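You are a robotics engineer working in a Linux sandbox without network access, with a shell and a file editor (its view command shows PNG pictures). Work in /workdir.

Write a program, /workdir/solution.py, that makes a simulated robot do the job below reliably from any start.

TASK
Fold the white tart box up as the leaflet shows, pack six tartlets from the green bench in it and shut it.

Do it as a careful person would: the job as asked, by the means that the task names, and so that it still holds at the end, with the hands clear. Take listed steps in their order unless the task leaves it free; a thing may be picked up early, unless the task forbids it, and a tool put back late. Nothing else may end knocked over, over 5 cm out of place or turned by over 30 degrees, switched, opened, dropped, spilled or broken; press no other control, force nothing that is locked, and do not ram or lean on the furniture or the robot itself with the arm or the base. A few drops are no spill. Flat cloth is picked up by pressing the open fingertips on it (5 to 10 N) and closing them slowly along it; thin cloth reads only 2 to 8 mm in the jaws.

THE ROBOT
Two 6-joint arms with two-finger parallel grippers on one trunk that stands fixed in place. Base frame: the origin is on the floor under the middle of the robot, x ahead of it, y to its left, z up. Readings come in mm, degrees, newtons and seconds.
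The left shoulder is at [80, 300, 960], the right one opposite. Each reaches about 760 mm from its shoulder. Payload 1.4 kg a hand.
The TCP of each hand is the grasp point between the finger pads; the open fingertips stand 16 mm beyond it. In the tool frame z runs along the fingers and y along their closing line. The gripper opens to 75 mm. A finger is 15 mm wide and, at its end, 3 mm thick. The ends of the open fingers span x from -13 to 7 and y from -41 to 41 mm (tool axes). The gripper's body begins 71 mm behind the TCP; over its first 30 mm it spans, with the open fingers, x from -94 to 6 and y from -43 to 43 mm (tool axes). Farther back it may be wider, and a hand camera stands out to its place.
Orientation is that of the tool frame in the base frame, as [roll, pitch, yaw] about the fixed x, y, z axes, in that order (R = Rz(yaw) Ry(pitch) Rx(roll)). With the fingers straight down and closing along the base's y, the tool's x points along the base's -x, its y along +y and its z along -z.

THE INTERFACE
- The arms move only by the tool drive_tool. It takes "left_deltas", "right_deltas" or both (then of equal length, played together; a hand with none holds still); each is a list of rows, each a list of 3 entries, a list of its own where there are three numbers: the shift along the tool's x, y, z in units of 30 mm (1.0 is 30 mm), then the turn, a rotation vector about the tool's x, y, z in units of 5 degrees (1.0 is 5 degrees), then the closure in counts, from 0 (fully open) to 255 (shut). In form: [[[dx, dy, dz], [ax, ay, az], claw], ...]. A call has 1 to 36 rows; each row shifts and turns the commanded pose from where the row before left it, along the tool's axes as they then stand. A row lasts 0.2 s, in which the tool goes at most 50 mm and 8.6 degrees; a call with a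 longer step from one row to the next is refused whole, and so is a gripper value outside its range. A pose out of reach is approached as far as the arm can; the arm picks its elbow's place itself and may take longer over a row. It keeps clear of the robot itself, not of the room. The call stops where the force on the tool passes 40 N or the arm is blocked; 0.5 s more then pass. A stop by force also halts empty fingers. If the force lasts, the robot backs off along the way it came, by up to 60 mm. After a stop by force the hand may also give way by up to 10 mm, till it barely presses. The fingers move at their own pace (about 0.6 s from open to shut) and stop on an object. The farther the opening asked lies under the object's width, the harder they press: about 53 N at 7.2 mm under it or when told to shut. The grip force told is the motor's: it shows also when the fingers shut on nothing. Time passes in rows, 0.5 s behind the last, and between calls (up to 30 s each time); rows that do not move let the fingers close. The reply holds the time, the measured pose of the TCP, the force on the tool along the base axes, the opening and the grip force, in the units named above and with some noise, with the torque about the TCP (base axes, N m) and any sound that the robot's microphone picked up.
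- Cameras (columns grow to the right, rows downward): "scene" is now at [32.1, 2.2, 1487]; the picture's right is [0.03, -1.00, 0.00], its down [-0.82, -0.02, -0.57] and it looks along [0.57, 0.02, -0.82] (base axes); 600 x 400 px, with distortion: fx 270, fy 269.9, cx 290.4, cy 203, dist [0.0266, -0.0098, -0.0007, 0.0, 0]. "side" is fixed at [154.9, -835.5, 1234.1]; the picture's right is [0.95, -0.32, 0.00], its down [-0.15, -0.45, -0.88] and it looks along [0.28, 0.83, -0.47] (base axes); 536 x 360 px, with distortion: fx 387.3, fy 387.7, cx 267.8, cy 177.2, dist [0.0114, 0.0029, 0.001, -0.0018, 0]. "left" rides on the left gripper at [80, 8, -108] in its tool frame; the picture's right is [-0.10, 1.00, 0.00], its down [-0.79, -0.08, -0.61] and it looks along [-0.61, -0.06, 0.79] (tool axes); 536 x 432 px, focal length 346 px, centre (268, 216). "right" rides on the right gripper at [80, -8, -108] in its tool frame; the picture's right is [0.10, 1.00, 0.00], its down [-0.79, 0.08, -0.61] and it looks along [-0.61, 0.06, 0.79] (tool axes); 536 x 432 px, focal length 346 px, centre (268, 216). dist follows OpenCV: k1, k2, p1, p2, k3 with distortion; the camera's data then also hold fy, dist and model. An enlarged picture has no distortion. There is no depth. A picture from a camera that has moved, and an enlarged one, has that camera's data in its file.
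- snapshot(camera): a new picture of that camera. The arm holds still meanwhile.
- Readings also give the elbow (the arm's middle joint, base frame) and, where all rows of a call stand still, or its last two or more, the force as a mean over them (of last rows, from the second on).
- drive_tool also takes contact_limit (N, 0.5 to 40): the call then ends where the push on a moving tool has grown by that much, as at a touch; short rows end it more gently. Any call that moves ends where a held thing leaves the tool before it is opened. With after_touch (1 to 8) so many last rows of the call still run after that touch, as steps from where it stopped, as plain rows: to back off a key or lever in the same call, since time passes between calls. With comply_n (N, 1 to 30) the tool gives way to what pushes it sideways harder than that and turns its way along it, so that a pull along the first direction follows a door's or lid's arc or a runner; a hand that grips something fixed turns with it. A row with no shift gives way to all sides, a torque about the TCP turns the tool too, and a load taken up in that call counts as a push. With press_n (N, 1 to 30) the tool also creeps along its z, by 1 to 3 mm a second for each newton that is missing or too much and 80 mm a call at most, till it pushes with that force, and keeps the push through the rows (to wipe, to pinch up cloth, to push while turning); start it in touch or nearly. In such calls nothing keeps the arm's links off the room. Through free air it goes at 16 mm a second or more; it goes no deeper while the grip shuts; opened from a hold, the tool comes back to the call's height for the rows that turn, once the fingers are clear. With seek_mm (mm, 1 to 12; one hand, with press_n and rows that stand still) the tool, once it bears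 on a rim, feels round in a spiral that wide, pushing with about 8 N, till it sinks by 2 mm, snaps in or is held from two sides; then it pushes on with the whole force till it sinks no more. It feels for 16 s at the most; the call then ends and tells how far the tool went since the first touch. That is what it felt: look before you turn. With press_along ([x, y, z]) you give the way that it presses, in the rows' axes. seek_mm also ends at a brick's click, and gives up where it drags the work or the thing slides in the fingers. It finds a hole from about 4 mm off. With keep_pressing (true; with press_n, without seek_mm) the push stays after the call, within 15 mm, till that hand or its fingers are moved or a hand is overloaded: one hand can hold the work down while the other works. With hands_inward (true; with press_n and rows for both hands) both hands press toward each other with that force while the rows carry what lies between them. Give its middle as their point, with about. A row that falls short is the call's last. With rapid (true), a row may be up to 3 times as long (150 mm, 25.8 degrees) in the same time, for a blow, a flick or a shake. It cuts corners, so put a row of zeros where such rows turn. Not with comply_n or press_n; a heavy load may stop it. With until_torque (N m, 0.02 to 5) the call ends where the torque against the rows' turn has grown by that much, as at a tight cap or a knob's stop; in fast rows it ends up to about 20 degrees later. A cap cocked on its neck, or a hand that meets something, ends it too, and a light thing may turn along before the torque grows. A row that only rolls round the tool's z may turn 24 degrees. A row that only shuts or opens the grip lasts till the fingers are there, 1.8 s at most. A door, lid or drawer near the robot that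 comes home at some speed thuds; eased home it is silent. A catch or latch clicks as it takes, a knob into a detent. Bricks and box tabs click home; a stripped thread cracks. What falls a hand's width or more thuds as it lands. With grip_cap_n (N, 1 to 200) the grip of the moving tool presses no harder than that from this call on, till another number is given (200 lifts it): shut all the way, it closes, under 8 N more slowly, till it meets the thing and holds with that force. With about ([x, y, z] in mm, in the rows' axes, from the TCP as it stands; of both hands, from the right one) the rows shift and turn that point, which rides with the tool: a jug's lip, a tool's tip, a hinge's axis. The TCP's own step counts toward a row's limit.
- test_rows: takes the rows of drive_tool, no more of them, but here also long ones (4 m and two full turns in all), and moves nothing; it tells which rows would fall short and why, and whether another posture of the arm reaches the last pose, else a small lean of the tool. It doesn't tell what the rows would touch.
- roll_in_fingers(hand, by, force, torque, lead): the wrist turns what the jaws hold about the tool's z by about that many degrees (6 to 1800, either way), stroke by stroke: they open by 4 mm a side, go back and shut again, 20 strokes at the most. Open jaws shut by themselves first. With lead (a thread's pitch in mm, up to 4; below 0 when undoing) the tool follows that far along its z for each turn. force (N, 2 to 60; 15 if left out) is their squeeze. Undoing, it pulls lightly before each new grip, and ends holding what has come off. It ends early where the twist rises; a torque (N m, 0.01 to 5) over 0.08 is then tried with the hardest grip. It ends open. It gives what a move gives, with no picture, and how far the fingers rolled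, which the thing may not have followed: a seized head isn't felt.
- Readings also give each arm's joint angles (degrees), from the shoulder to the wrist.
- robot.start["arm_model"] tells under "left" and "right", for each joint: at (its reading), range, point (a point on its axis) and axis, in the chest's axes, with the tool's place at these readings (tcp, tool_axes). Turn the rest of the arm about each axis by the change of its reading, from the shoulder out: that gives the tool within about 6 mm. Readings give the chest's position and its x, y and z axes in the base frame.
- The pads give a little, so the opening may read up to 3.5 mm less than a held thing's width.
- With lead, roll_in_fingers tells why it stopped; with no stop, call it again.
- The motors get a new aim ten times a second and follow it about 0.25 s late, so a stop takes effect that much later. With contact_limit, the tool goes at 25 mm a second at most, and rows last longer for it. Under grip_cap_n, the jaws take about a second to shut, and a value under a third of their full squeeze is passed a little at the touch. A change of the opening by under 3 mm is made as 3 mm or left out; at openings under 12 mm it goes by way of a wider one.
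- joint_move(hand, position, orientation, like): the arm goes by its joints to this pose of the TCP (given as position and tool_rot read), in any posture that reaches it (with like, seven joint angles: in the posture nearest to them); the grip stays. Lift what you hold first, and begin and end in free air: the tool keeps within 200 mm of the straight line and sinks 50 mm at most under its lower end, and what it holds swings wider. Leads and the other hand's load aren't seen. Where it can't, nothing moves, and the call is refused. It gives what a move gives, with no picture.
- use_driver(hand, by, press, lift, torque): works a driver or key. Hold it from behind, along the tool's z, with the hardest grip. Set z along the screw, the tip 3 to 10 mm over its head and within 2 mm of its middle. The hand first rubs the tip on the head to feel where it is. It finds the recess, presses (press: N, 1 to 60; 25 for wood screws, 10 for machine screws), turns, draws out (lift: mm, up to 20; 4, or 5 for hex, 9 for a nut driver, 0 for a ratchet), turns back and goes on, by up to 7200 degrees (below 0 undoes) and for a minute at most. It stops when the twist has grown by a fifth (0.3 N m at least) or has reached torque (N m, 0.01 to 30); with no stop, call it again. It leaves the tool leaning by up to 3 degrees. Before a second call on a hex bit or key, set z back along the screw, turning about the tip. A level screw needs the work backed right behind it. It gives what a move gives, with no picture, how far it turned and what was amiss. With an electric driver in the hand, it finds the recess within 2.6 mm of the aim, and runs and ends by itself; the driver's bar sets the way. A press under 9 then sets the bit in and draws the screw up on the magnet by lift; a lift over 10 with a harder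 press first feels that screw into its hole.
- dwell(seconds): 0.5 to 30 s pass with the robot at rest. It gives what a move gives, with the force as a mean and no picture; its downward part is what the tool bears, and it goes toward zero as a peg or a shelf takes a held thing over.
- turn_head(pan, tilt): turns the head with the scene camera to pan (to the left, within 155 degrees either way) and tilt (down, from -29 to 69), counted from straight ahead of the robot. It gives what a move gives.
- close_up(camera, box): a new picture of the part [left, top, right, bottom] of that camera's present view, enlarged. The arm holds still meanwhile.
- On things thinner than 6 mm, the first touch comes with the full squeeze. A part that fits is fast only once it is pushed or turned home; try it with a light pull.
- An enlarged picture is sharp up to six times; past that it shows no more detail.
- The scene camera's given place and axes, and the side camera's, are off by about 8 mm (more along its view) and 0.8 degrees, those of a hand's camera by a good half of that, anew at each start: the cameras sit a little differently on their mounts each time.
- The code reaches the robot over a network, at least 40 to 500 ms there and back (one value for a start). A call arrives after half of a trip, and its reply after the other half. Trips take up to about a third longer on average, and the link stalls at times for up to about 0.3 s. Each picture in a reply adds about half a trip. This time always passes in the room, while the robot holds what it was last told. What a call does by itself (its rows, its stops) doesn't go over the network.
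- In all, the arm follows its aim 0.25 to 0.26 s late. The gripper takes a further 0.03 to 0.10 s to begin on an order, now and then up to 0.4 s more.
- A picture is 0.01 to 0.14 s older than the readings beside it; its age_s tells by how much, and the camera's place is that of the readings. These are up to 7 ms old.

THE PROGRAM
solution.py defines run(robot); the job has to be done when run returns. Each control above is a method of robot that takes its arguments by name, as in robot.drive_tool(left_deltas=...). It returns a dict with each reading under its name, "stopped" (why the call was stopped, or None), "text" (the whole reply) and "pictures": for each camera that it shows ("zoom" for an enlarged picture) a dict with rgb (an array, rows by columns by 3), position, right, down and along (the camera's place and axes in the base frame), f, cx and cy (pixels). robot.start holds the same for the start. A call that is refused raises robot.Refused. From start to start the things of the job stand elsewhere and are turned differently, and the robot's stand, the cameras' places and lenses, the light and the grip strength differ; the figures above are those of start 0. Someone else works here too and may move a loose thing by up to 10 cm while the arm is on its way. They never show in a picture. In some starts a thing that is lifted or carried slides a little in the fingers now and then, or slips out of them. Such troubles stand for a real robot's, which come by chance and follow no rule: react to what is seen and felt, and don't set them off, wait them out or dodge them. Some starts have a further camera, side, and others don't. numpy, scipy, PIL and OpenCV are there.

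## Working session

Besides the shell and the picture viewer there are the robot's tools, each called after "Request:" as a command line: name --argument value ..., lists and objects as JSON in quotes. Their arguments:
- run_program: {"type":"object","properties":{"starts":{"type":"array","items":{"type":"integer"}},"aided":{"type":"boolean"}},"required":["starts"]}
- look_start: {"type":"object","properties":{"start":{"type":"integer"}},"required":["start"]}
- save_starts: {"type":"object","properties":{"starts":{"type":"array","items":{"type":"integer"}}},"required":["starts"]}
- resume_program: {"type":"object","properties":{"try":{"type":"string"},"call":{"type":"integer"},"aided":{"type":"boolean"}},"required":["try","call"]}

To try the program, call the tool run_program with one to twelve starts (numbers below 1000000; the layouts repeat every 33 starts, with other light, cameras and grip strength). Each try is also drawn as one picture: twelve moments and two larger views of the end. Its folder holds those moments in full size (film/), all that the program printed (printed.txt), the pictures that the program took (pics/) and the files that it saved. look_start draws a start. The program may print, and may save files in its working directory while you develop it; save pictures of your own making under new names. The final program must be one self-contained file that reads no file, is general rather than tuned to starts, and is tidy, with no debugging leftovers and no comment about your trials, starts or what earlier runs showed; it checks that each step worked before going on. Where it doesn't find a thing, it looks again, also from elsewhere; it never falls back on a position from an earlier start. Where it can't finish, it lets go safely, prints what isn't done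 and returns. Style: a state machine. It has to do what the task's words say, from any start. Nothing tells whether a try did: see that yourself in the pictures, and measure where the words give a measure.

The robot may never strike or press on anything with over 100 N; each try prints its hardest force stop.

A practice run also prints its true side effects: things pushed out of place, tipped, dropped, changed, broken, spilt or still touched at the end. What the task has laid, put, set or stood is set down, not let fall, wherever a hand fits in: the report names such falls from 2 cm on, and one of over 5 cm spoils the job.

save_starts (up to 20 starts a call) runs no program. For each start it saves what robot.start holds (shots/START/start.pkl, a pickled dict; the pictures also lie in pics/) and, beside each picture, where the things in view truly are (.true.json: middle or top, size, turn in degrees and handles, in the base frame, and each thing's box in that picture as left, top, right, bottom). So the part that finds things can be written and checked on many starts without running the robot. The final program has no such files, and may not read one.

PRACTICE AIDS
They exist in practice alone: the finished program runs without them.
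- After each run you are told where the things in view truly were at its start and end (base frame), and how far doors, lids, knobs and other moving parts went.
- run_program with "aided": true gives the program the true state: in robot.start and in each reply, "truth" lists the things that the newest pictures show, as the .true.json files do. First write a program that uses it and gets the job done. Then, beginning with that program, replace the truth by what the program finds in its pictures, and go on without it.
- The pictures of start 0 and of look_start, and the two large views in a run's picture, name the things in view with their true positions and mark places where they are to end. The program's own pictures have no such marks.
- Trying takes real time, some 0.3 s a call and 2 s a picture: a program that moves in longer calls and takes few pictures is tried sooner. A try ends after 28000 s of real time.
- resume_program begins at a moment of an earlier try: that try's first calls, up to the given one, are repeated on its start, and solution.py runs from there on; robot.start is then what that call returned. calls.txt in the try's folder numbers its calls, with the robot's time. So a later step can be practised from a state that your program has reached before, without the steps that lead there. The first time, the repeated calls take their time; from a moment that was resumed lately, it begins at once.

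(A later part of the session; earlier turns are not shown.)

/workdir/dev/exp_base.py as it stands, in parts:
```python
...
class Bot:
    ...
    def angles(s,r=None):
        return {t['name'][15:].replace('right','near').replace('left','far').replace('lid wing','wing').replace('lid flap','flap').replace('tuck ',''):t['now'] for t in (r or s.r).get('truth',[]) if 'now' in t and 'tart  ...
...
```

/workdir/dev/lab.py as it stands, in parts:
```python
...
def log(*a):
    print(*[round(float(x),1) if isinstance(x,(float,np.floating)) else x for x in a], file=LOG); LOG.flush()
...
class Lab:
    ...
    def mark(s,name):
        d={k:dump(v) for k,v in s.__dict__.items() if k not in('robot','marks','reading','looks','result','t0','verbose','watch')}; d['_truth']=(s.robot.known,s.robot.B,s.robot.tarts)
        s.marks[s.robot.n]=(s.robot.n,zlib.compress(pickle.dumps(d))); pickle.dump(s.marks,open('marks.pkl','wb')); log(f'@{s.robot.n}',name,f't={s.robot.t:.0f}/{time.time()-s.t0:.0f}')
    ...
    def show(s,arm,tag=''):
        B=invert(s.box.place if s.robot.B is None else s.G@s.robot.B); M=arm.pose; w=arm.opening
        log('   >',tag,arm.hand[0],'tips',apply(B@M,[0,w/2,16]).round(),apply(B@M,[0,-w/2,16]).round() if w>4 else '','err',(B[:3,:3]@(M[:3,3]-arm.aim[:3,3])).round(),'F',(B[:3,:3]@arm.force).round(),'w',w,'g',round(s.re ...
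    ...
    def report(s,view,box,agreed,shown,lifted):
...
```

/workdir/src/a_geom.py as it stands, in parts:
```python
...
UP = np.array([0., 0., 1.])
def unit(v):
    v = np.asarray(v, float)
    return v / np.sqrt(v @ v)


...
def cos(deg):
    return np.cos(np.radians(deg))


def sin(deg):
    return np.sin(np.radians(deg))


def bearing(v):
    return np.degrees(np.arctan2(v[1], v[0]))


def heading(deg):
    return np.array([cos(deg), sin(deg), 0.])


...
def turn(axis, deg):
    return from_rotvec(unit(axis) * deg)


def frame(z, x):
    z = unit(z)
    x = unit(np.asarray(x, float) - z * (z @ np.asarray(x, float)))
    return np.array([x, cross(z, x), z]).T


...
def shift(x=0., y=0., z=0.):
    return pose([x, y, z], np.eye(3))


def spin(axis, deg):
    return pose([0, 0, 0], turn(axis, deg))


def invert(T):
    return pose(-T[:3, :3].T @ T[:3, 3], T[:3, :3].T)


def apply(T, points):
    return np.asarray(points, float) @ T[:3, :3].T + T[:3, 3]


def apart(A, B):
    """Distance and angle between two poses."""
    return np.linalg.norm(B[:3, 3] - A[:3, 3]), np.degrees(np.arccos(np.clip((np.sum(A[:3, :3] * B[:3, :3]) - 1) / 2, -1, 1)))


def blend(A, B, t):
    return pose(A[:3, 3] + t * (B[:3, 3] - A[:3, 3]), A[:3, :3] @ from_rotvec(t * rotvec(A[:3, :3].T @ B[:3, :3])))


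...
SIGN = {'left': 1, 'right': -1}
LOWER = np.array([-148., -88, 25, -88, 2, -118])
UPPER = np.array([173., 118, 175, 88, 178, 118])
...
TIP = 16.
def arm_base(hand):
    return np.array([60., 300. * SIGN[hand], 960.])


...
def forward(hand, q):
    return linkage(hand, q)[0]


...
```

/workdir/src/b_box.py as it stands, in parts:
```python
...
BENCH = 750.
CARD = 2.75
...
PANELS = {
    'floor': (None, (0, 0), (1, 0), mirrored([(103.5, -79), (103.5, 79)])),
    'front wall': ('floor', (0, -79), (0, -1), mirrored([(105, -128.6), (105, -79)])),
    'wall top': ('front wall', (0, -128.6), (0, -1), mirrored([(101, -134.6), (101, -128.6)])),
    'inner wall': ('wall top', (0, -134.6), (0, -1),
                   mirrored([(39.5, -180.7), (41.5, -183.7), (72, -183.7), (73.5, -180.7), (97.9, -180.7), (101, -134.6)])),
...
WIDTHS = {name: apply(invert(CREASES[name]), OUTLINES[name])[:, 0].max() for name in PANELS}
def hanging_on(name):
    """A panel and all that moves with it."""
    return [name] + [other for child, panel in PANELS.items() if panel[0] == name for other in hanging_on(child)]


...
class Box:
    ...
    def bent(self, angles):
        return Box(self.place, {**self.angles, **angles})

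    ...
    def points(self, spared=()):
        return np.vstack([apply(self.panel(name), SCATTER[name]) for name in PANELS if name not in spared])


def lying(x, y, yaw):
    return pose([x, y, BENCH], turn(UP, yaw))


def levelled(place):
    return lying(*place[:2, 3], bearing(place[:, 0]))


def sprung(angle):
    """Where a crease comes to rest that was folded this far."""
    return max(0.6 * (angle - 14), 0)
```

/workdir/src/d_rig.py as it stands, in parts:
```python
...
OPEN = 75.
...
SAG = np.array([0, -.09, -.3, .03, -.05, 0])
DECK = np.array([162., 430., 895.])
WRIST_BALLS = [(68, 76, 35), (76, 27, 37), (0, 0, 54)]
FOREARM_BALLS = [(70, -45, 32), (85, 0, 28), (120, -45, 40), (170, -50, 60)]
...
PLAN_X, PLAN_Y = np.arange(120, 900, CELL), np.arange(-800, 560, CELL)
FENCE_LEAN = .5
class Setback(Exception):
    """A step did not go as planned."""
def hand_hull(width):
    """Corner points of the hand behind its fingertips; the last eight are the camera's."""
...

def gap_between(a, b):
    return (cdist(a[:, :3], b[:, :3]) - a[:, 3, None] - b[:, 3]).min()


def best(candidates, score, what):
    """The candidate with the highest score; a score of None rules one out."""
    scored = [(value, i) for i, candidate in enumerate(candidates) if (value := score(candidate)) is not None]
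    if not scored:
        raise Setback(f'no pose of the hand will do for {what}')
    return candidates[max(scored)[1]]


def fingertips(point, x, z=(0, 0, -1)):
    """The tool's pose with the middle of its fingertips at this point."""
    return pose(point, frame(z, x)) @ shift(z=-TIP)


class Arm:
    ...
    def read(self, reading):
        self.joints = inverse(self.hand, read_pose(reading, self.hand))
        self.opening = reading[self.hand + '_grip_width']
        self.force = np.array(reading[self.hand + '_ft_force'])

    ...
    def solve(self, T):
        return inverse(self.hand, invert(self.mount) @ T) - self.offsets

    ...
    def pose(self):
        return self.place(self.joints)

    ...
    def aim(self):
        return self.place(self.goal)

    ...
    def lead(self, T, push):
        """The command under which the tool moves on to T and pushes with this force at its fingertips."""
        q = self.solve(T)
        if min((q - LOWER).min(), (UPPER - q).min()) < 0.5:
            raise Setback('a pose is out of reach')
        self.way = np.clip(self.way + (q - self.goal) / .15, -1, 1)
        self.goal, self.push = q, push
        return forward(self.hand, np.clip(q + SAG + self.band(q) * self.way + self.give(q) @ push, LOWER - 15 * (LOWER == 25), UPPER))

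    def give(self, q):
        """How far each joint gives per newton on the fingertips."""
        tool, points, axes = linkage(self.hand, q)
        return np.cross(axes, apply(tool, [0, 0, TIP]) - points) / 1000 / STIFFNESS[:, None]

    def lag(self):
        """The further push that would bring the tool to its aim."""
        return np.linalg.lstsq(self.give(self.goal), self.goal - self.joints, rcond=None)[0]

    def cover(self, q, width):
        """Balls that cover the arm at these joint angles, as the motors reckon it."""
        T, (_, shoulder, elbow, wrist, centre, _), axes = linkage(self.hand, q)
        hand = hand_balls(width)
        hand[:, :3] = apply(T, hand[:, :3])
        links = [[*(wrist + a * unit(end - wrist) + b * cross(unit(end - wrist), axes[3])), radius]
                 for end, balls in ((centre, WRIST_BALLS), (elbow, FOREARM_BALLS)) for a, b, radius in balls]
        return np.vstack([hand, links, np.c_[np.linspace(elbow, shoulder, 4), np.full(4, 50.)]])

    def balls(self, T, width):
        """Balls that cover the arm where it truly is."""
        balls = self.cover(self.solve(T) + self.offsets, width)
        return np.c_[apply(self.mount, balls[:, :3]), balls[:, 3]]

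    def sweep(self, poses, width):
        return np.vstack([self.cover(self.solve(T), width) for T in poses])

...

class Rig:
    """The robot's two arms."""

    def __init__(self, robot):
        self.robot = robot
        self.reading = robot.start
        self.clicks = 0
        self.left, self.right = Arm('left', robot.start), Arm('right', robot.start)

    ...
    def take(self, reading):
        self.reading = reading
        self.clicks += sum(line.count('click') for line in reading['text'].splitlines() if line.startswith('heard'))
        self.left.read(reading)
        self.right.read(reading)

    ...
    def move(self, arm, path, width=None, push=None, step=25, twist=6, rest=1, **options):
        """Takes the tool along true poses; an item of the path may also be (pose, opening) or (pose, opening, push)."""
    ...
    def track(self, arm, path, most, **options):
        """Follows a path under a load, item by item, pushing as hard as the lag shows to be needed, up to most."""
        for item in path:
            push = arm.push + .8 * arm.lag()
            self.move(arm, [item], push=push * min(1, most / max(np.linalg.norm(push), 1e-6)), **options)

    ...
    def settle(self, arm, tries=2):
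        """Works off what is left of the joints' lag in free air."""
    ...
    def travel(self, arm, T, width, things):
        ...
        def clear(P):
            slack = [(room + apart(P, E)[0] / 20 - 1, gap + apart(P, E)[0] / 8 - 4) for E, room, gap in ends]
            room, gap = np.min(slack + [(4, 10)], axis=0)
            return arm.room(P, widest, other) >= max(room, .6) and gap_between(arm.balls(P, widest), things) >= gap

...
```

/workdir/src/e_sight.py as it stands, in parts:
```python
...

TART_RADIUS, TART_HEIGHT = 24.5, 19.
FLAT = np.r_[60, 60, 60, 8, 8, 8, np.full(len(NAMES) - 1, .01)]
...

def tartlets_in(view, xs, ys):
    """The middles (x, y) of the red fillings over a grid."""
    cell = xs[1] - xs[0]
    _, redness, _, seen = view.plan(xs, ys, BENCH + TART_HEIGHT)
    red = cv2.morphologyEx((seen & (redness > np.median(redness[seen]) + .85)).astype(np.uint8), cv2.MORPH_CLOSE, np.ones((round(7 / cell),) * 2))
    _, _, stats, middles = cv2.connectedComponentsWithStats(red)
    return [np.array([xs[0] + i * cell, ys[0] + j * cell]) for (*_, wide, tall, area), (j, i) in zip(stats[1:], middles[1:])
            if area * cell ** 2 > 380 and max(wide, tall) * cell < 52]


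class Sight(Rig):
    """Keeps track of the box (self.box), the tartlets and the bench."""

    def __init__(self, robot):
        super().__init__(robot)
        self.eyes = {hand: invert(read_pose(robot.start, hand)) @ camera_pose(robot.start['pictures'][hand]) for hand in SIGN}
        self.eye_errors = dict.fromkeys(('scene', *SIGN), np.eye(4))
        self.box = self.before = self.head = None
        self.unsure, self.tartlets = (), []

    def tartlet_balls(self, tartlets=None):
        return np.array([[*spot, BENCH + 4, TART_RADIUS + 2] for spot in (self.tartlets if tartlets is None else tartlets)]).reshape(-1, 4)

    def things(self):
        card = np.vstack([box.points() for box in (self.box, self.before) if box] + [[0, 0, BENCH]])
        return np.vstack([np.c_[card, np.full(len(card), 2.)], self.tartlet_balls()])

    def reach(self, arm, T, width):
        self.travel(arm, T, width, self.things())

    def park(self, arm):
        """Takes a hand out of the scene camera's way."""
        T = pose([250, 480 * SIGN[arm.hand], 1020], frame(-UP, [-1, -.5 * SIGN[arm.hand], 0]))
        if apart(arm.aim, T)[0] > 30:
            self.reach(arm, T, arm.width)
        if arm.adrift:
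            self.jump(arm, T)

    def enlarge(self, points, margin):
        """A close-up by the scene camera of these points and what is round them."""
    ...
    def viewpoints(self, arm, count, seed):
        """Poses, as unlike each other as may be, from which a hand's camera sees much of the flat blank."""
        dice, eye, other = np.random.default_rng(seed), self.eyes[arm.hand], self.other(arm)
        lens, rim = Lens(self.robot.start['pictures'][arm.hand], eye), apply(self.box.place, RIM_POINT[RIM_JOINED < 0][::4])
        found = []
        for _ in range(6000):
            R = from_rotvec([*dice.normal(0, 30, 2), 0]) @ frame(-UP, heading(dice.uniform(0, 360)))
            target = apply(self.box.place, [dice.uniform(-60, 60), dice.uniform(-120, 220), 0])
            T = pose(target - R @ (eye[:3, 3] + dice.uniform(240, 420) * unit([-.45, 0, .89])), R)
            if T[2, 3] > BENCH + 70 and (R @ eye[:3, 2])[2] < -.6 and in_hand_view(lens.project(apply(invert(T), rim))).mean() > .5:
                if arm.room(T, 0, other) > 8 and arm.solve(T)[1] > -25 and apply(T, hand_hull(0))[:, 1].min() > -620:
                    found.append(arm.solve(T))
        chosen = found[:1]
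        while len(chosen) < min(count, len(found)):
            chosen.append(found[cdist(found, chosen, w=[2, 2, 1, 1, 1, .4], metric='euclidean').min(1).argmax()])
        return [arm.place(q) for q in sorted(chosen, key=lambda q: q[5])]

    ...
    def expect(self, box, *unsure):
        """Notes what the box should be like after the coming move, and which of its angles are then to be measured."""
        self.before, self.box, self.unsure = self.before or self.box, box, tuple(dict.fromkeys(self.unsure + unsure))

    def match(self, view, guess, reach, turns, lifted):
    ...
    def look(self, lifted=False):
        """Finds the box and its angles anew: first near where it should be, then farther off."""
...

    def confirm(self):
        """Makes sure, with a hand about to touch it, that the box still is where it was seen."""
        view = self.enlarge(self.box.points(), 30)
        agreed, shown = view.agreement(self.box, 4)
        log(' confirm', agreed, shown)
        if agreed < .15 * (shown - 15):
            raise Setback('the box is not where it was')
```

```bash
cd /workdir; python3 - <<'E'
import re
def sub(f,a,b,n=1):
    s=open(f).read();assert s.count(a)>=1,(f,a);open(f,'w').write(s.replace(a,b) if n==0 else s.replace(a,b,n))
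f='src/d_rig.py'
sub(f,"""DECK = np.array([162., 430., 895.])
""","""# The robot's deck and trunk reach this far (x, y, z); right of NEIGHBOURS (y, z) other things stand on the bench.
DECK, TRUNK = np.array([162., 430., 895.]), np.array([112., 430., 2000.])
NEIGHBOURS = (-610., 870.)
""")
sub(f,"""        q = self.solve(T)
        if min((q - LOWER).min(), (UPPER - q).min()) < 0.5:
            raise""","""        q = self.solve(T)
        if joint_room(q) < .5:
            raise""")
sub(f,'''def gap_between(a, b):''','''def joint_room(q):
    return min((q - LOWER).min(), (UPPER - q).min())


def gap_between(a, b):''')
s=open(f).read()
a=s.index("        q = self.solve(T)\n        room = min((q - LOWER)");b=s.index("class Rig:")
s=s[:a]+'''        q = self.solve(T)
        room = joint_room(q)
        if room < 0:
            return room
        corners = hand_hull(width)
        (x, y, z), read = apply(T, corners).T, np.abs(apply(forward(self.hand, q), corners))
        robot = min((read - DECK).max(1).min(), (read - TRUNK).max(1).min())
        fence = np.interp(y, PLAN_Y, self.fence) + FENCE_LEAN * (z - BENCH) - x
        aside = np.maximum(y - NEIGHBOURS[0], z - NEIGHBOURS[1])
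        room = min(room, robot / 2 + 3, (z.min() - BENCH - CARD) / 2 + 2, fence.min() / 4, aside.min() / 4)
        if rival is not None and room >= 0:
            room = min(room, gap_between(self.cover(q, width), rival) / 3)
        if things is not None and len(things) and room >= 0:
            room = min(room, gap_between(self.balls(T, width), things) / 3)
        return room

    def leeway(self, path, width, rival=None, things=None):
        """The least room along a path of poses, or of (pose, opening) pairs."""
        least = np.inf
        for item in path:
            least = min(least, self.room(*(item if isinstance(item, tuple) else (item, width)), rival, things))
            if least < 0:
                break
        return least


'''+s[b:]
s=s.replace('''    def sweep(self, poses, width):
        return np.vstack([self.cover(self.solve(T), width) for T in poses])''','''    def sweep(self, path, width):
        path = [item if isinstance(item, tuple) else (item, width) for item in path]
        return np.vstack([self.cover(self.solve(T), opening) for T, opening in path])''')
s=s.replace("return arm.room(P, widest, other) >= max(room, .6) and gap_between(arm.balls(P, widest), things) >= gap",
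"return (joint_room(arm.solve(P)) > .6 and arm.room(P, widest, other) >= room\n                    and gap_between(arm.balls(P, widest), things) >= gap)")
open(f,'w').write(s)
f='src/e_sight.py'
s=open(f).read()
a=s.index("def tartlets_in");b=s.index("class Sight")
s=s[:a]+'''def tartlets_in(view, xs, ys, ground=BENCH):
    """The middles (x, y) of the red fillings over a grid."""
    cell = xs[1] - xs[0]
    _, redness, _, seen = view.plan(xs, ys, ground + FILLING_HEIGHT)
    red = (seen & (redness > np.percentile(redness[seen], 20) + .57)).astype(np.uint8)
    _, _, stats, middles = cv2.connectedComponentsWithStats(cv2.morphologyEx(red, cv2.MORPH_CLOSE, np.ones((round(7 / cell),) * 2)))
    return [np.array([xs[0] + i * cell, ys[0] + j * cell]) for (*_, wide, tall, area), (j, i) in zip(stats[1:], middles[1:])
            if area * cell ** 2 > 450 and max(wide, tall) * cell < 60]


def tartlet_balls(spots, ground=BENCH):
    ring = [(0, 0, 9, 11)] + [(14.5 * cos(a), 14.5 * sin(a), 9, 11) for a in range(0, 360, 45)]
    return np.array([np.add([*spot, ground, 0], ball) for spot in spots for ball in ring]).reshape(-1, 4)


'''+s[b:]
s=s.replace("TART_RADIUS, TART_HEIGHT = 24.5, 19.","FILLING_HEIGHT = 16.")
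a=s.index("    def tartlet_balls(self");b=s.index("    def things(self")
s=s[:a]+s[b:]
s=s.replace("self.tartlet_balls()","tartlet_balls(self.tartlets)")
s=s.replace("pose([250, 480 * SIGN[arm.hand], 1020]","pose([245, 485 * SIGN[arm.hand], 955]")
s=s.replace("arm.solve(T)[1] > -25 and apply(T, hand_hull(0))[:, 1].min() > -620:","arm.solve(T)[1] > -25 and arm.solve(T)[2] < 145:")
a=s.index("    def confirm(self")
s=s[:a]+'''    def confirm(self):
        """Makes sure, with a hand about to touch it, that the box still is where it was seen."""
        view = self.enlarge(self.box.points(), 38)
        agreed, shown, box = self.match(view, self.box, 28, (0,), False)
        self.report(view, box, agreed, shown, 'confirm')
        distance, angle = apart(self.box.place, box.place)
        if shown > 40 and (agreed < .15 * shown or distance > 7 or angle > 4):
            raise Setback('the box is not where it was')
'''
open(f,'w').write(s)
E
cat > src/f_hands.py <<'E'
# ------------------------------------------------------------------ taking hold of the card


def along_panel(angle, depth, along=0., lean=0., flip=1):
    """In a crease's frame: the fingers lie along a panel that stands at this angle, their tips at depth from the crease."""
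    return spin([0, -1, 0], angle) @ pose([depth, along, 0], turn(UP, lean) @ frame([-1, 0, 0], [0, flip, 0])) @ shift(z=-TIP)


def astride(tilt, inner, width, along, lean, flip):
    """In a crease's frame: one fingertip stands on the card at x = inner, and the hand is tipped inward about it."""
    return shift(inner, along, CARD / 2) @ spin([0, -1, 0], tilt) @ shift(width / 2) @ along_panel(90, 0, 0, lean, flip)


def jaws_at_edge(crease, span, slope, skew, overlap, choice):
    """Pose and opening of jaws at this slope that reach over the edge of a panel which still lies askew between them."""
    gap = overlap * np.tan(np.radians(skew))
    across = shift(z=gap / 2 - span * sin(skew))
    return crease @ spin([0, -1, 0], slope) @ across @ along_panel(0, span * cos(skew) - overlap, *choice), gap


def leading_tip(inward, height, tilt, width, along, lean, flip):
    """In a crease's frame: the inner fingertip is at this place, and the fingers point inward by tilt."""
    return shift(-inward, along, height) @ spin([0, -1, 0], 90 - tilt) @ shift(z=-width / 2) @ along_panel(0, 0, 0, lean, flip)


class Hands(Sight):
    """Pressing on the box, pinching it and carrying it."""

    def standing(self, *spared):
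        """Balls on the tartlets and on the card that stands off the bench, but for these panels."""
        card = self.box.points(spared)
        card = card[card[:, 2] > BENCH + 12]
        return np.vstack([np.c_[card, np.zeros(len(card))], tartlet_balls(self.tartlets)])

    def approach(self, arm, far, near, width, confirm=True):
        """Brings a hand by way of far to near, just short of the box."""
        self.reach(arm, far, width)
        if confirm:
            self.confirm()
        self.move(arm, near)
        self.settle(arm)

    def withdraw(self, arm, step):
        """Shifts the hand by as much of this step as the arm allows."""
        for part in 1, .8, .6, .4, .2:
            T = shift(*np.multiply(step, part)) @ arm.aim
            if joint_room(arm.solve(T)) > 1 and arm.room(T, arm.width) > min(arm.room(arm.aim, arm.width), 1) - .4:
                return self.move(arm, T, push=(0, 0, 0), rest=0)

    def let_go(self, arm, width, step):
        self.move(arm, arm.aim, width=width, push=(0, 0, 0), rest=3, grip_cap_n=200, yielding=True)
        arm.way_down = None
        self.withdraw(arm, step)

    def check_pinch(self, arm, what, thickest=8):
        self.show(arm, 'pinch')
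        if not 1 < arm.opening < thickest:
            raise Setback(f'the jaws did not close on the {what}')

    def plan_press(self, arm, spots, rival):
        """A pose of the shut hand with its fingertips on one of these spots, as upright as may be."""
        things = self.standing()

        def place(choice):
            spot, tilt, swing, roll = choice
            way = heading(bearing(spot - arm_base(arm.hand)) + swing) * sin(tilt) - UP * cos(tilt)
            return fingertips(spot, heading(roll), way)

        def score(choice):
            T = place(choice)
            room = min(arm.leeway([T, shift(z=45) @ T], 0, rival, things), (apply(T, hand_hull(0))[:, 2].min() - BENCH - 18) / 2)
            return min(room, 10) - .12 * choice[1] if room > 3 else None

        return place(best([(spot, tilt, swing, roll) for spot in spots for tilt in (0, 15, 25, 35, 45)
                           for swing in (range(-90, 91, 30) if tilt else (0,)) for roll in range(0, 360, 30)], score, 'holding the box'))

    def press(self, arm, T, force, confirm=True):
        """Sets the shut fingertips down at T and pushes down."""
        self.approach(arm, shift(z=40) @ T, shift(z=9) @ T, 0, confirm)
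        T = shift(z=-3) @ T
        self.move(arm, [T, (T, None, -force * UP)], step=5, rest=0)
        self.show(arm, 'press')

    def release(self, arm):
        self.move(arm, arm.aim, push=(0, 0, 0), rest=0)
        self.withdraw(arm, 45 * UP)

    def plan_grip(self, arms, walls, places):
        """An arm, and a pose in which it pinches one of these walls and can hold the box at places: (place, rival's balls)."""
        def place(choice):
            _, wall, *grip = choice
            return self.box.crease(wall) @ shift(-3 * (wall == 'front wall')) @ along_panel(self.box.angles[wall], 30, *grip)

        def score(choice):
            arm, T = choice[0], place(choice)
            room = arm.leeway([T, shift(z=50) @ T], 24, self.other(arm), tartlet_balls(self.tartlets))
            for P, rival in places:
                room = min(room, arm.room(P @ invert(self.box.place) @ T, 3, rival)) if room > 3 else room
            return min(room, 12) - .03 * abs(choice[3]) - .01 * abs(choice[2]) if room > 3 else None

        choice = best([(arm, wall, along, lean, flip) for arm in arms for wall in walls for along in (-35, -18, 0, 18, 35)
                       for lean in (-50, -40, -30, -20, 20, 30, 40, 50) for flip in (1, -1)], score, 'holding the box')
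        log('grip', choice[0].hand, choice[1:], score(choice))
        return choice[0], place(choice)

    def grip(self, arm, T):
        """Comes down on an upright wall and pinches it."""
        self.approach(arm, shift(z=50) @ T, shift(z=35) @ T, 24)
        self.move(arm, T, step=7)
        self.move(arm, T, width=0, rest=4)
        self.check_pinch(arm, 'wall', 13)

    def carry(self, arm, target):
        """Takes the box that the arm holds to target, just over the bench."""
        start, grip = self.box.place, invert(self.box.place) @ arm.aim
        self.expect(self.box.moved(target))
        self.move(arm, [shift(z=3) @ blend(start, target, t) @ grip for t in np.linspace(0, 1, 10)] + [target @ grip], step=15, twist=4)
        arm.way_down = levelled(target) @ grip

    def bring(self, target, walls):
        """Carries the box to target by one of these walls, if it lies too far from there. Tells whether it did."""
        distance, angle = apart(self.box.place, target)
        if distance < 20 and angle < 7:
            return False
        arm, T = self.plan_grip((self.left, self.right), walls, [(blend(self.box.place, target, t), None) for t in (.5, 1)])
        self.grip(arm, T)
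        self.carry(arm, target)
        self.let_go(arm, 24, 50 * UP)
        return True

E
cat > src/g_fold.py <<'E'
# ------------------------------------------------------------------ folding

SIDES = ('near side', 'far side')
WINGS = ('far wing', 'near wing')
LOCKED = {'front wall': 90, 'wall top': 83, 'inner wall': 97, 'near side': 89.5, 'far side': 89.5, 'near front ear': 90, 'far front ear': 90}
# The way of the leading fingertip that rolls the front wall over: inward of the crease, height, tilt, opening.
RAISE = [(-135, 40, 52, 0), (-124, 9, 52, 0), (-71, 9, 52, 0), (-65, 24, 52, 0), (-54, 42, 53, 10), (-39, 56, 54, 22), (-23, 64, 55, 30),
         (-6, 68, 55, 34), (12, 67, 52, 38)]
ROLL = [(24, 62, 44, 46), (33, 50, 28, 47), (35, 40, 12, 46), (32, 30, 0, 42)]
SQUEEZE = [(28, 31, 0, 32), (22, 31, 0, 25), (16, 30, 0, 18), (10, 30, 0, 10)]


class Folding(Hands):
    """The leaflet's steps. Card springs back, so each crease is taken well past where it is to stand, and held there."""

    def work_place(self):
        return lying(min(max(self.edge + 68, 365), np.interp(-215, PLAN_Y, self.left.fence) - 165), -215, 180)

    def packing_place(self):
        return lying(max(self.edge + 105, 400), -150, 168)

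    def prise(self, name, lifts, spots, span, inset):
        """Lifts a panel that lies on the bench: the jaws take it from its crease to its edge, and the hand tips inward."""
        arm, crease, angle = self.right, self.box.crease(name), self.box.angles[name]
        forces = (21, 14) if angle < 15 else (13, 10)
        extent = span * cos(angle) + CARD / 2 * sin(angle)
        width = min(extent + inset + 10, OPEN)
        level = -np.degrees(CARD / width) - .9
        other, things = self.other(arm), self.standing(*hanging_on(name))

        def most_tilt(choice):
            T = crease @ astride(level, -inset, width, *choice)
            room = arm.leeway([T, T @ shift(z=-55), shift(x=-14) @ T], width, other, things)
            if room <= 3:
                return None
            tilt = next((k for k in range(5, 60, 5) if arm.room(crease @ astride(k, -inset, extent, *choice), extent, other, things) <= 3), 60)
            return tilt - 5, min(room, 10)

        def score(choice):
            found = most_tilt(choice)
            return found and sum(found) - .2 * abs(choice[1]) - .02 * abs(choice[0])

        choice = best([(a, lean, flip) for a in spots for lean in (0, -15, 15) for flip in (1, -1)], score, 'lifting the ' + name)
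        tilt = most_tilt(choice)[0]
        log('prise', name, angle, choice, tilt)
        T, height = crease @ astride(level, -inset, width, *choice), span * sin(angle)
        self.approach(arm, T @ shift(z=-height - 40), T @ shift(z=-height - 12), width)
        self.expect(self.box.bent({lifts: max(angle + 5, 20)}), lifts)
        T = shift(z=-3) @ T
        self.move(arm, T @ shift(z=-8), rest=0)
        self.move(arm, [T, (T, None, -forces[0] * UP)], step=5)
        self.move(arm, T, width=0, rest=5, grip_cap_n=15)
        held = arm.opening
        self.show(arm, 'held')
        if held > extent - 8:
            inner = -inset + (width - held) / 2
            self.move(arm, [(shift(z=-3) @ crease @ astride(k, inner, held, *choice), 0, -np.interp(k, [20, 45], forces) * UP)
                            for k in np.r_[np.arange(level + 4, tilt, 4), tilt]], rest=0, twist=9, grip_cap_n=15, yielding=True)
        self.show(arm, 'tilted')
        self.move(arm, [(shift(z=6) @ arm.aim, None, (0, 0, 0)), (shift(z=10) @ arm.aim, min(arm.opening + 16, OPEN))],
                  width=min(arm.opening + 4, OPEN), grip_cap_n=200, yielding=True)
        self.move(arm, T @ shift(z=-55), twist=8, rest=0)

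    def plan_pinch(self, name, place):
        """How to close the jaws on a side that stands a little open, and how far it can be folded with the box at place."""
        arm, crease, angle, span = self.right, self.box.crease(name), self.box.angles[name], WIDTHS[name]
        moved, other, plans = self.box.moved(place).crease(name), self.other(arm), []
        for ahead in 0, 12, 24, 34, 44, 52, 58:
            start = angle + ahead
            if angle < 15 or start > max(95, angle):
                continue
            lowest = max(5 * cos(ahead) / sin(angle), (4 + (span * sin(ahead) + 11) * cos(start)) / sin(start))
            for choice in [(a, lean, flip) for a in (0, -40, 40) for lean in (0, -15, 15, -30, 30) for flip in (1, -1)]:
                overlap = min(span * cos(ahead) - lowest - .12 * abs(choice[1]), 26)
                if overlap < 13:
                    continue
                closing = [jaws_at_edge(crease, span, start, skew, overlap, choice) for skew in np.linspace(ahead, 0, 8)]
                entry = closing[0][0]
                room = arm.leeway([entry, entry @ shift(z=-45), closing[-1]], closing[0][1] + 19, other)
                if room <= 3:
                    continue
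                top = next((a for a in range(80, 155, 5) if arm.room(moved @ along_panel(a, span - overlap, *choice), 3, other) <= 3), 155) - 5
                if top >= 120:
                    value = top + min(room, 10) + .5 * min(overlap, 20) - .2 * ahead - .15 * abs(choice[1]) - .03 * abs(choice[0])
                    plans.append((value, (start, top, closing, (span - overlap, *choice))))
        return max(plans, key=lambda plan: plan[0])[1] if plans else None

    def raise_side(self, name):
        """Prises a side up till the jaws can pinch it; pinched, it takes the box to its work place and is folded."""
        arm, place = self.right, self.work_place()
        plan = self.plan_pinch(name, place)
        if plan is None:
            return self.prise(name, name, (0, -40, 40), WIDTHS[name], 6)
        start, top, closing, grip = plan
        log('fold', name, start, top, np.round(grip))
        here, there, upright = self.box.crease(name), self.box.moved(place).crease(name), max(start, 80)

        def arc(crease, first, last, count):
            return [crease @ along_panel(a, *grip) for a in np.linspace(first, last, count)]

        poses, widths = zip(*closing)
        self.approach(arm, poses[0] @ shift(z=-45), poses[0] @ shift(z=-30), widths[0] + 19)
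        self.expect(self.box.bent({name: sprung(upright)}), name)
        self.move(arm, poses[0], step=6)
        self.move(arm, [(poses[0], widths[0] + 8)] + list(zip(poses[:1] + poses, widths + (0,))), rest=3, yielding=True)
        self.check_pinch(arm, name)
        self.expect(self.box.moved(place).bent({name: sprung(top) + 3}), *hanging_on(name))
        self.move(arm, arc(here, start, upright, 6) + arc(there, upright, upright, 1), step=14, twist=5)
        self.move(arm, arc(there, upright, top, 10), twist=8)
        self.take(self.robot.dwell(seconds=12))
        self.show(arm, 'top')
        self.move(arm, arc(there, top, 83, 9), twist=8)
        self.let_go(arm, 30, -50 * arm.aim[:3, 2])

    def ear_pose(self, name, angle, side_angle, flip, lean):
        crease = self.box.bent({PANELS[name][0]: side_angle}).crease(name)
        upward = np.sign(crease[2, 1])
        return crease @ along_panel(angle, 41, upward * 29, (90 + lean) * upward, flip)

    def plan_ear(self, name, target, sides):
        """How to pinch an ear from above and turn it to target, and the poses that this takes."""
        arm, angle = self.right, self.box.angles[name]

        def poses(choice):
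            ahead, *grip = choice
            return [self.ear_pose(name, a, *grip) @ shift(z=z)
                    for a, z in [(a, 0) for a in np.linspace(angle + ahead, target, 9)] + [(85, -40), (angle + ahead, -50)]]

        def score(choice):
            room = arm.leeway(poses(choice), 20)
            return min(room, 10) - .1 * choice[0] - .2 * abs(choice[1] - 86) - .15 * abs(choice[3]) if room > 2.5 else None

        choice = best([(ahead, side, flip, lean) for ahead in (0, 12, 24) for side in sides for flip in (1, -1) for lean in (0, -12, 12)],
                      score, 'folding the ' + name)
        log(name, angle, choice, score(choice))
        return choice, poses(choice)

    def fold_ear(self, name, choice, target, seconds):
        """Turns an ear about its upright crease, while the other hand holds the box."""
        arm, angle, side = self.right, self.box.angles[name], PANELS[name][0]
        ahead, *grip = choice
        T = self.ear_pose(name, angle + ahead, *grip)
        entry = pose(self.ear_pose(name, angle + ahead / 3, (self.box.angles[side] + grip[0]) / 2, *grip[1:])[:3, 3], T[:3, :3])
        width = 26 + abs(self.box.angles[side] - grip[0]) * .6 + ahead * .7
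        self.approach(arm, entry @ shift(z=-50), entry @ shift(z=-30), width, confirm=False)
        self.move(arm, entry, step=6)
        self.move(arm, (T, 0), step=3, rest=3, yielding=True)
        self.check_pinch(arm, name)
        rest = sprung(target) + seconds / 4
        self.expect(self.box.bent({name: rest}), name, side)
        self.move(arm, [self.ear_pose(name, a, *grip) for a in np.linspace(angle + ahead, target, 21)], twist=8)
        self.take(self.robot.dwell(seconds=seconds))
        self.show(arm, 'top')
        self.move(arm, [self.ear_pose(name, a, *grip) for a in np.linspace(target, rest, 10)], twist=8)
        self.let_go(arm, 26, -45 * arm.aim[:3, 2])

    def fold_front_ear(self, name):
        if self.bring(self.work_place(), SIDES):
            return
        choice, poses = self.plan_ear(name, 150, (78, 86))
        spots = [(x, -152, CARD) for x in ((35, 0, -30) if name == 'far front ear' else (-60, -30, 0))]
        T = self.plan_press(self.left, apply(self.box.place, spots), self.right.sweep(poses, 20))
        self.press(self.left, T, 10)
        self.look()
        self.fold_ear(name, choice, 150, 5)
        self.release(self.left)

    def fold_back_ear(self, name):
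        if self.bring(self.work_place(), SIDES):
            return
        choice, poses = self.plan_ear(name, 155, (90,))
        walls = [side for side in SIDES if side != PANELS[name][0]]
        self.grip(*self.plan_grip([self.left], walls, [(self.box.place, self.right.sweep(poses, 10))]))
        self.look()
        self.fold_ear(name, choice, 155, 15)
        self.let_go(self.left, 24, 50 * UP)

    def start_inner_wall(self):
        if not self.bring(self.work_place(), SIDES):
            self.prise('wall top', 'inner wall', (-25, 0, 25), 52, 2)

    def hold_upright(self, name, rival):
        """Stands the jaws astride a side, one fingertip pressing the floor down. Gives the move that sets the side upright."""
        arm, crease, span = self.right, self.box.crease(name), WIDTHS[name]
        things = self.standing(*hanging_on(name))
        inset, tilt = min(50, OPEN - 10 - span * cos(self.box.angles[name])), 8
        width = CARD / 2 + inset * cos(tilt) + span * cos(95 - tilt)

        def score(choice):
            T = crease @ astride(tilt, -inset, OPEN, *choice)
            room = min(arm.room(T, OPEN, rival, things), arm.room(T @ shift(z=-75), OPEN))
            return min(room, 12) - .05 * abs(choice[1]) - .1 * abs(choice[0]) if room > 3 else None

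        choice = best([(a, lean, flip) for a in (0, -20, -40) for lean in (0, -15, 15, -28, 28, -40, 40) for flip in (1, -1)],
                      score, 'holding the ' + name)
        log('hold', choice, score(choice))
        T, clear = shift(z=-2) @ crease @ astride(tilt, -inset, OPEN, *choice), span / cos(choice[1])
        self.approach(arm, T @ shift(z=-clear - 25), T @ shift(z=-clear - 10), OPEN)
        self.move(arm, [T @ shift(z=-12), T, (T, None, -14 * UP)], step=8, rest=0)
        self.show(arm, 'hold')
        return shift(z=-2) @ crease @ astride(tilt, -inset, width, *choice), width

    def roll_front(self):
        """The left hand shovels the front wall up, rolls the inner wall over the ears and squeezes the two together."""
        if self.bring(self.work_place(), SIDES):
            return
        left, right = self.left, self.right

        def path(points, lean):
            return [(self.box.crease('front wall') @ leading_tip(*point, 47, lean, 1), point[3]) for point in points]

        def score(lean):
            room = left.leeway(path(RAISE + ROLL + SQUEEZE, lean), None, None, tartlet_balls(self.tartlets))
            return min(room, 10) - .2 * abs(lean - 21) if room > 3 else None

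        lean = best([15, 18, 21, 24, 27, 30], score, 'the front wall')
        log('roll', lean, score(lean))
        upright = self.hold_upright('far side', left.sweep(path(RAISE + ROLL, lean), None))
        self.look()
        axes = self.box.crease('front wall')[:3, :3]
        raising = [(*item, axes @ unit([-point[1], 0, -point[0]]) * 1.5) for item, point in zip(path(RAISE, lean), RAISE)]
        self.approach(left, raising[0][0], raising[0][0], 0, confirm=False)
        self.expect(self.box.bent({'front wall': 48, 'wall top': 25, 'inner wall': 62}), *hanging_on('front wall'))
        self.move(left, path(RAISE[1:3], lean), step=9)
        self.move(left, raising[3:-1], step=9, twist=4, yielding=True)
        self.show(left, 'up')
        self.move(right, upright, step=2)
        self.move(left, raising[-1:], step=9, twist=4, yielding=True)
        for item, point in zip(path(ROLL, lean), ROLL):
            for _ in range(4):
                self.track(left, [item], 16, step=9, twist=4, yielding=True)
                if left.pose[2, 3] - left.aim[2, 3] < 6 or point[2] > 20:
                    break
            self.show(left, 'roll')
        self.move(left, left.aim, push=-4 * UP, yielding=True)
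        self.move(right, right.aim, width=upright[1] + 7, yielding=True)
        for item in path(SQUEEZE, lean):
            self.move(left, [item], step=9, rest=2, yielding=True)
        self.move(left, left.aim, width=0, push=(0, 0, 0), rest=4, yielding=True)
        self.check_pinch(left, 'rolled wall', 14)
        self.let_go(right, OPEN, -70 * right.aim[:3, 2])
        self.mark('squeezed')
        self.lock_front()

    def lock_front(self):
        """The right hand presses on the rolled wall's top while the left one works the inner wall till both tabs click home."""
        left, right, crease = self.left, self.right, self.box.crease('front wall')
        other = self.other(right)

        def place(choice):
            along, roll, lean = choice
            return fingertips(apply(crease, [-1, along, 56]), crease[:3, :3] @ heading(roll), crease[:3, :3] @ [0, sin(lean), -cos(lean)])

        def score(choice):
            room = right.leeway([place(choice), shift(z=40) @ place(choice)], 0, other)
            return min(room, 8) - .02 * abs(choice[0]) - 3 * abs(sin(choice[1])) - .2 * choice[2] if room > 2 else None

        T = place(best([(a, roll, lean) for a in (-55, -70, -85) for roll in range(0, 360, 30) for lean in (0, 8)], score, 'the wall top'))
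        self.expect(self.box.bent(LOCKED))
        self.move(right, right.aim, width=0, rest=2)
        self.press(right, T, 20, confirm=False)
        for attempt in range(8):
            if attempt % 2 == 0:
                self.move(right, right.aim, push=-18 * UP, rest=0)
            self.move(left, left.aim, width=0, rest=5, grip_cap_n=200 if attempt % 2 else 5, yielding=True)
            self.move(right, right.aim, push=-28 * UP, rest=2)
            self.show(right, 'pressed')
            self.move(left, left.aim, width=12.5, rest=4, grip_cap_n=200, yielding=True)
            self.show(left, 'eased')
            if self.clicks > 1:
                break
            if attempt == 0:
                self.move(left, shift(z=BENCH + 13 - apply(left.pose, [0, 0, TIP])[2]) @ left.aim, step=6, yielding=True)
        self.release(right)
        self.let_go(left, 26, 55 * UP)

    def raise_back(self):
        """Rolls the tray over its back crease while the lid lies on the bench, and sets it down again."""
        if self.bring(self.work_place(), SIDES):
            return
        arm, box = self.right, self.box
        hinge = box.crease('back wall')

        def poses(choice, angles):
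            slide, wall, *grip = choice
            T = box.crease(wall) @ along_panel(90, 28, 0, *grip)
            return [hinge @ shift(-slide * a / 90, 0, -min(a / 8, 4)) @ spin([0, 1, 0], a) @ invert(hinge) @ T for a in angles]

        def score(choice):
            room = arm.leeway(poses(choice, range(0, 91, 15)), 9, self.other(arm))
            return min(room, 12) - .1 * abs(choice[2]) - .02 * choice[0] if room > 3 else None

        choice = best([(slide, wall, lean, flip) for slide in (60, 120) for wall in SIDES for lean in (-30, -15, 15, 30) for flip in (1, -1)],
                      score, 'raising the back wall')
        log('back', choice, score(choice))
        self.grip(arm, poses(choice, [0])[0])
        self.expect(box.bent({'back wall': 39}), 'back wall')
        arm.way_down = arm.aim
        self.move(arm, poses(choice, np.linspace(0, 90, 19)), step=14, twist=5)
        self.take(self.robot.dwell(seconds=20))
        self.show(arm, 'top')
        self.move(arm, poses(choice, np.linspace(90, 0, 19)), step=14, twist=5)
        self.let_go(arm, 24, 50 * UP)

    def plan_lid_fold(self, box, name, target, rival=None):
        """How the right hand pinches a wing from its upper end, or the flap from its edge: its pose by the panel's angle."""
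        arm, start = self.right, box.angles[name]

        def place(choice, angle, part):
            _, tilt, along, lean, flip = choice
            crease = box.bent({'back wall': box.angles['back wall'] + tilt * part}).crease(name)
            return crease @ along_panel(angle, 22 if name == 'flap' else 29, along, lean, flip)

        def poses(choice):
            path = [place(choice, np.interp(t, [0, 1], [start + choice[0], target]), t) for t in np.linspace(0, 1, 7)]
            return path + [path[0] @ shift(z=-50), place(choice, sprung(target), 0) @ shift(z=-45)]

        def score(choice):
            room = arm.leeway(poses(choice), 20, rival)
            return min(room, 10) - .15 * choice[0] - .06 * abs(choice[1]) - .02 * abs(choice[2]) if room > 3 else None

        if name == 'flap':
            grips = [(tilt, along, lean, flip) for tilt in (0, -15, -30) for along in (0, -40, 40) for lean in (0, -25, 25) for flip in (1, -1)]
        else:
            up = 1 if name == 'near wing' else -1
            grips = [(tilt, up * 38, up * lean, up) for tilt in (0, 15, 30) for lean in (72, 62, 82)]
        choice = best([(ahead, *grip) for ahead in (0, 15, 30) for grip in grips], score, 'folding the ' + name)
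        log(name, choice, score(choice))
        return choice[0], lambda angle, part: place(choice, angle, part), poses(choice)

    def fold_on_lid(self, name, target, seconds):
        """Folds a wing or the flap, while the left hand holds the tray."""
        arm, start = self.right, self.box.angles[name]
        ahead, place, _ = self.plan_lid_fold(self.box, name, target, self.other(arm))
        entry = pose(place(start + ahead / 3, 0)[:3, 3], place(start + ahead, 0)[:3, :3])
        self.approach(arm, entry @ shift(z=-50), entry @ shift(z=-32), 30 + .7 * ahead, confirm=False)
        self.move(arm, entry, step=6)
        self.move(arm, (place(start + ahead, 0), 0), step=3, rest=3, yielding=True)
        self.check_pinch(arm, name)
        rest = sprung(target) + seconds / 5
        self.expect(self.box.bent({name: rest}), name)
        self.move(arm, [place(np.interp(t, [0, 1], [start + ahead, target]), t) for t in np.linspace(0, 1, 20)], twist=8)
        self.take(self.robot.dwell(seconds=seconds))
        self.show(arm, 'top')
        self.move(arm, [place(np.interp(t, [0, 1], [rest, target]), t) for t in np.linspace(1, 0, 10)], twist=8)
        self.let_go(arm, 30, -45 * arm.aim[:3, 2])
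        self.park(arm)

    def fold_wings(self, names):
        """The left hand turns the tray and tips it forward, which brings the wings within the right hand's reach."""
        if apart(self.box.place, self.packing_place())[0] > 20 and self.bring(self.work_place(), SIDES):
            return
        tipped = lying(max(self.edge + 110, 420), -160, 125) @ shift(y=-80) @ spin([1, 0, 0], 15) @ shift(y=80)
        swept = np.vstack([self.right.sweep(self.plan_lid_fold(self.box.moved(tipped), name, 157)[2], 20) for name in names])
        self.grip(*self.plan_grip([self.left], ['front wall'], [(tipped, swept), (self.packing_place(), None)]))
        self.carry(self.left, tipped)
        for name in names:
            self.look(lifted=True)
            self.fold_on_lid(name, 157, 30)
        self.look(lifted=True)
        self.carry(self.left, self.packing_place())
        self.let_go(self.left, 24, 50 * UP)

    def fold_flap(self):
        if self.bring(self.packing_place(), ['front wall']):
            return
        swept = self.right.sweep(self.plan_lid_fold(self.box, 'flap', 110)[2], 20)
        self.grip(*self.plan_grip([self.left], ['front wall'], [(self.box.place, swept)]))
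        self.look()
        self.fold_on_lid('flap', 110, 1)
        self.let_go(self.left, 24, 50 * UP)

E
```

```text
(no output)
```

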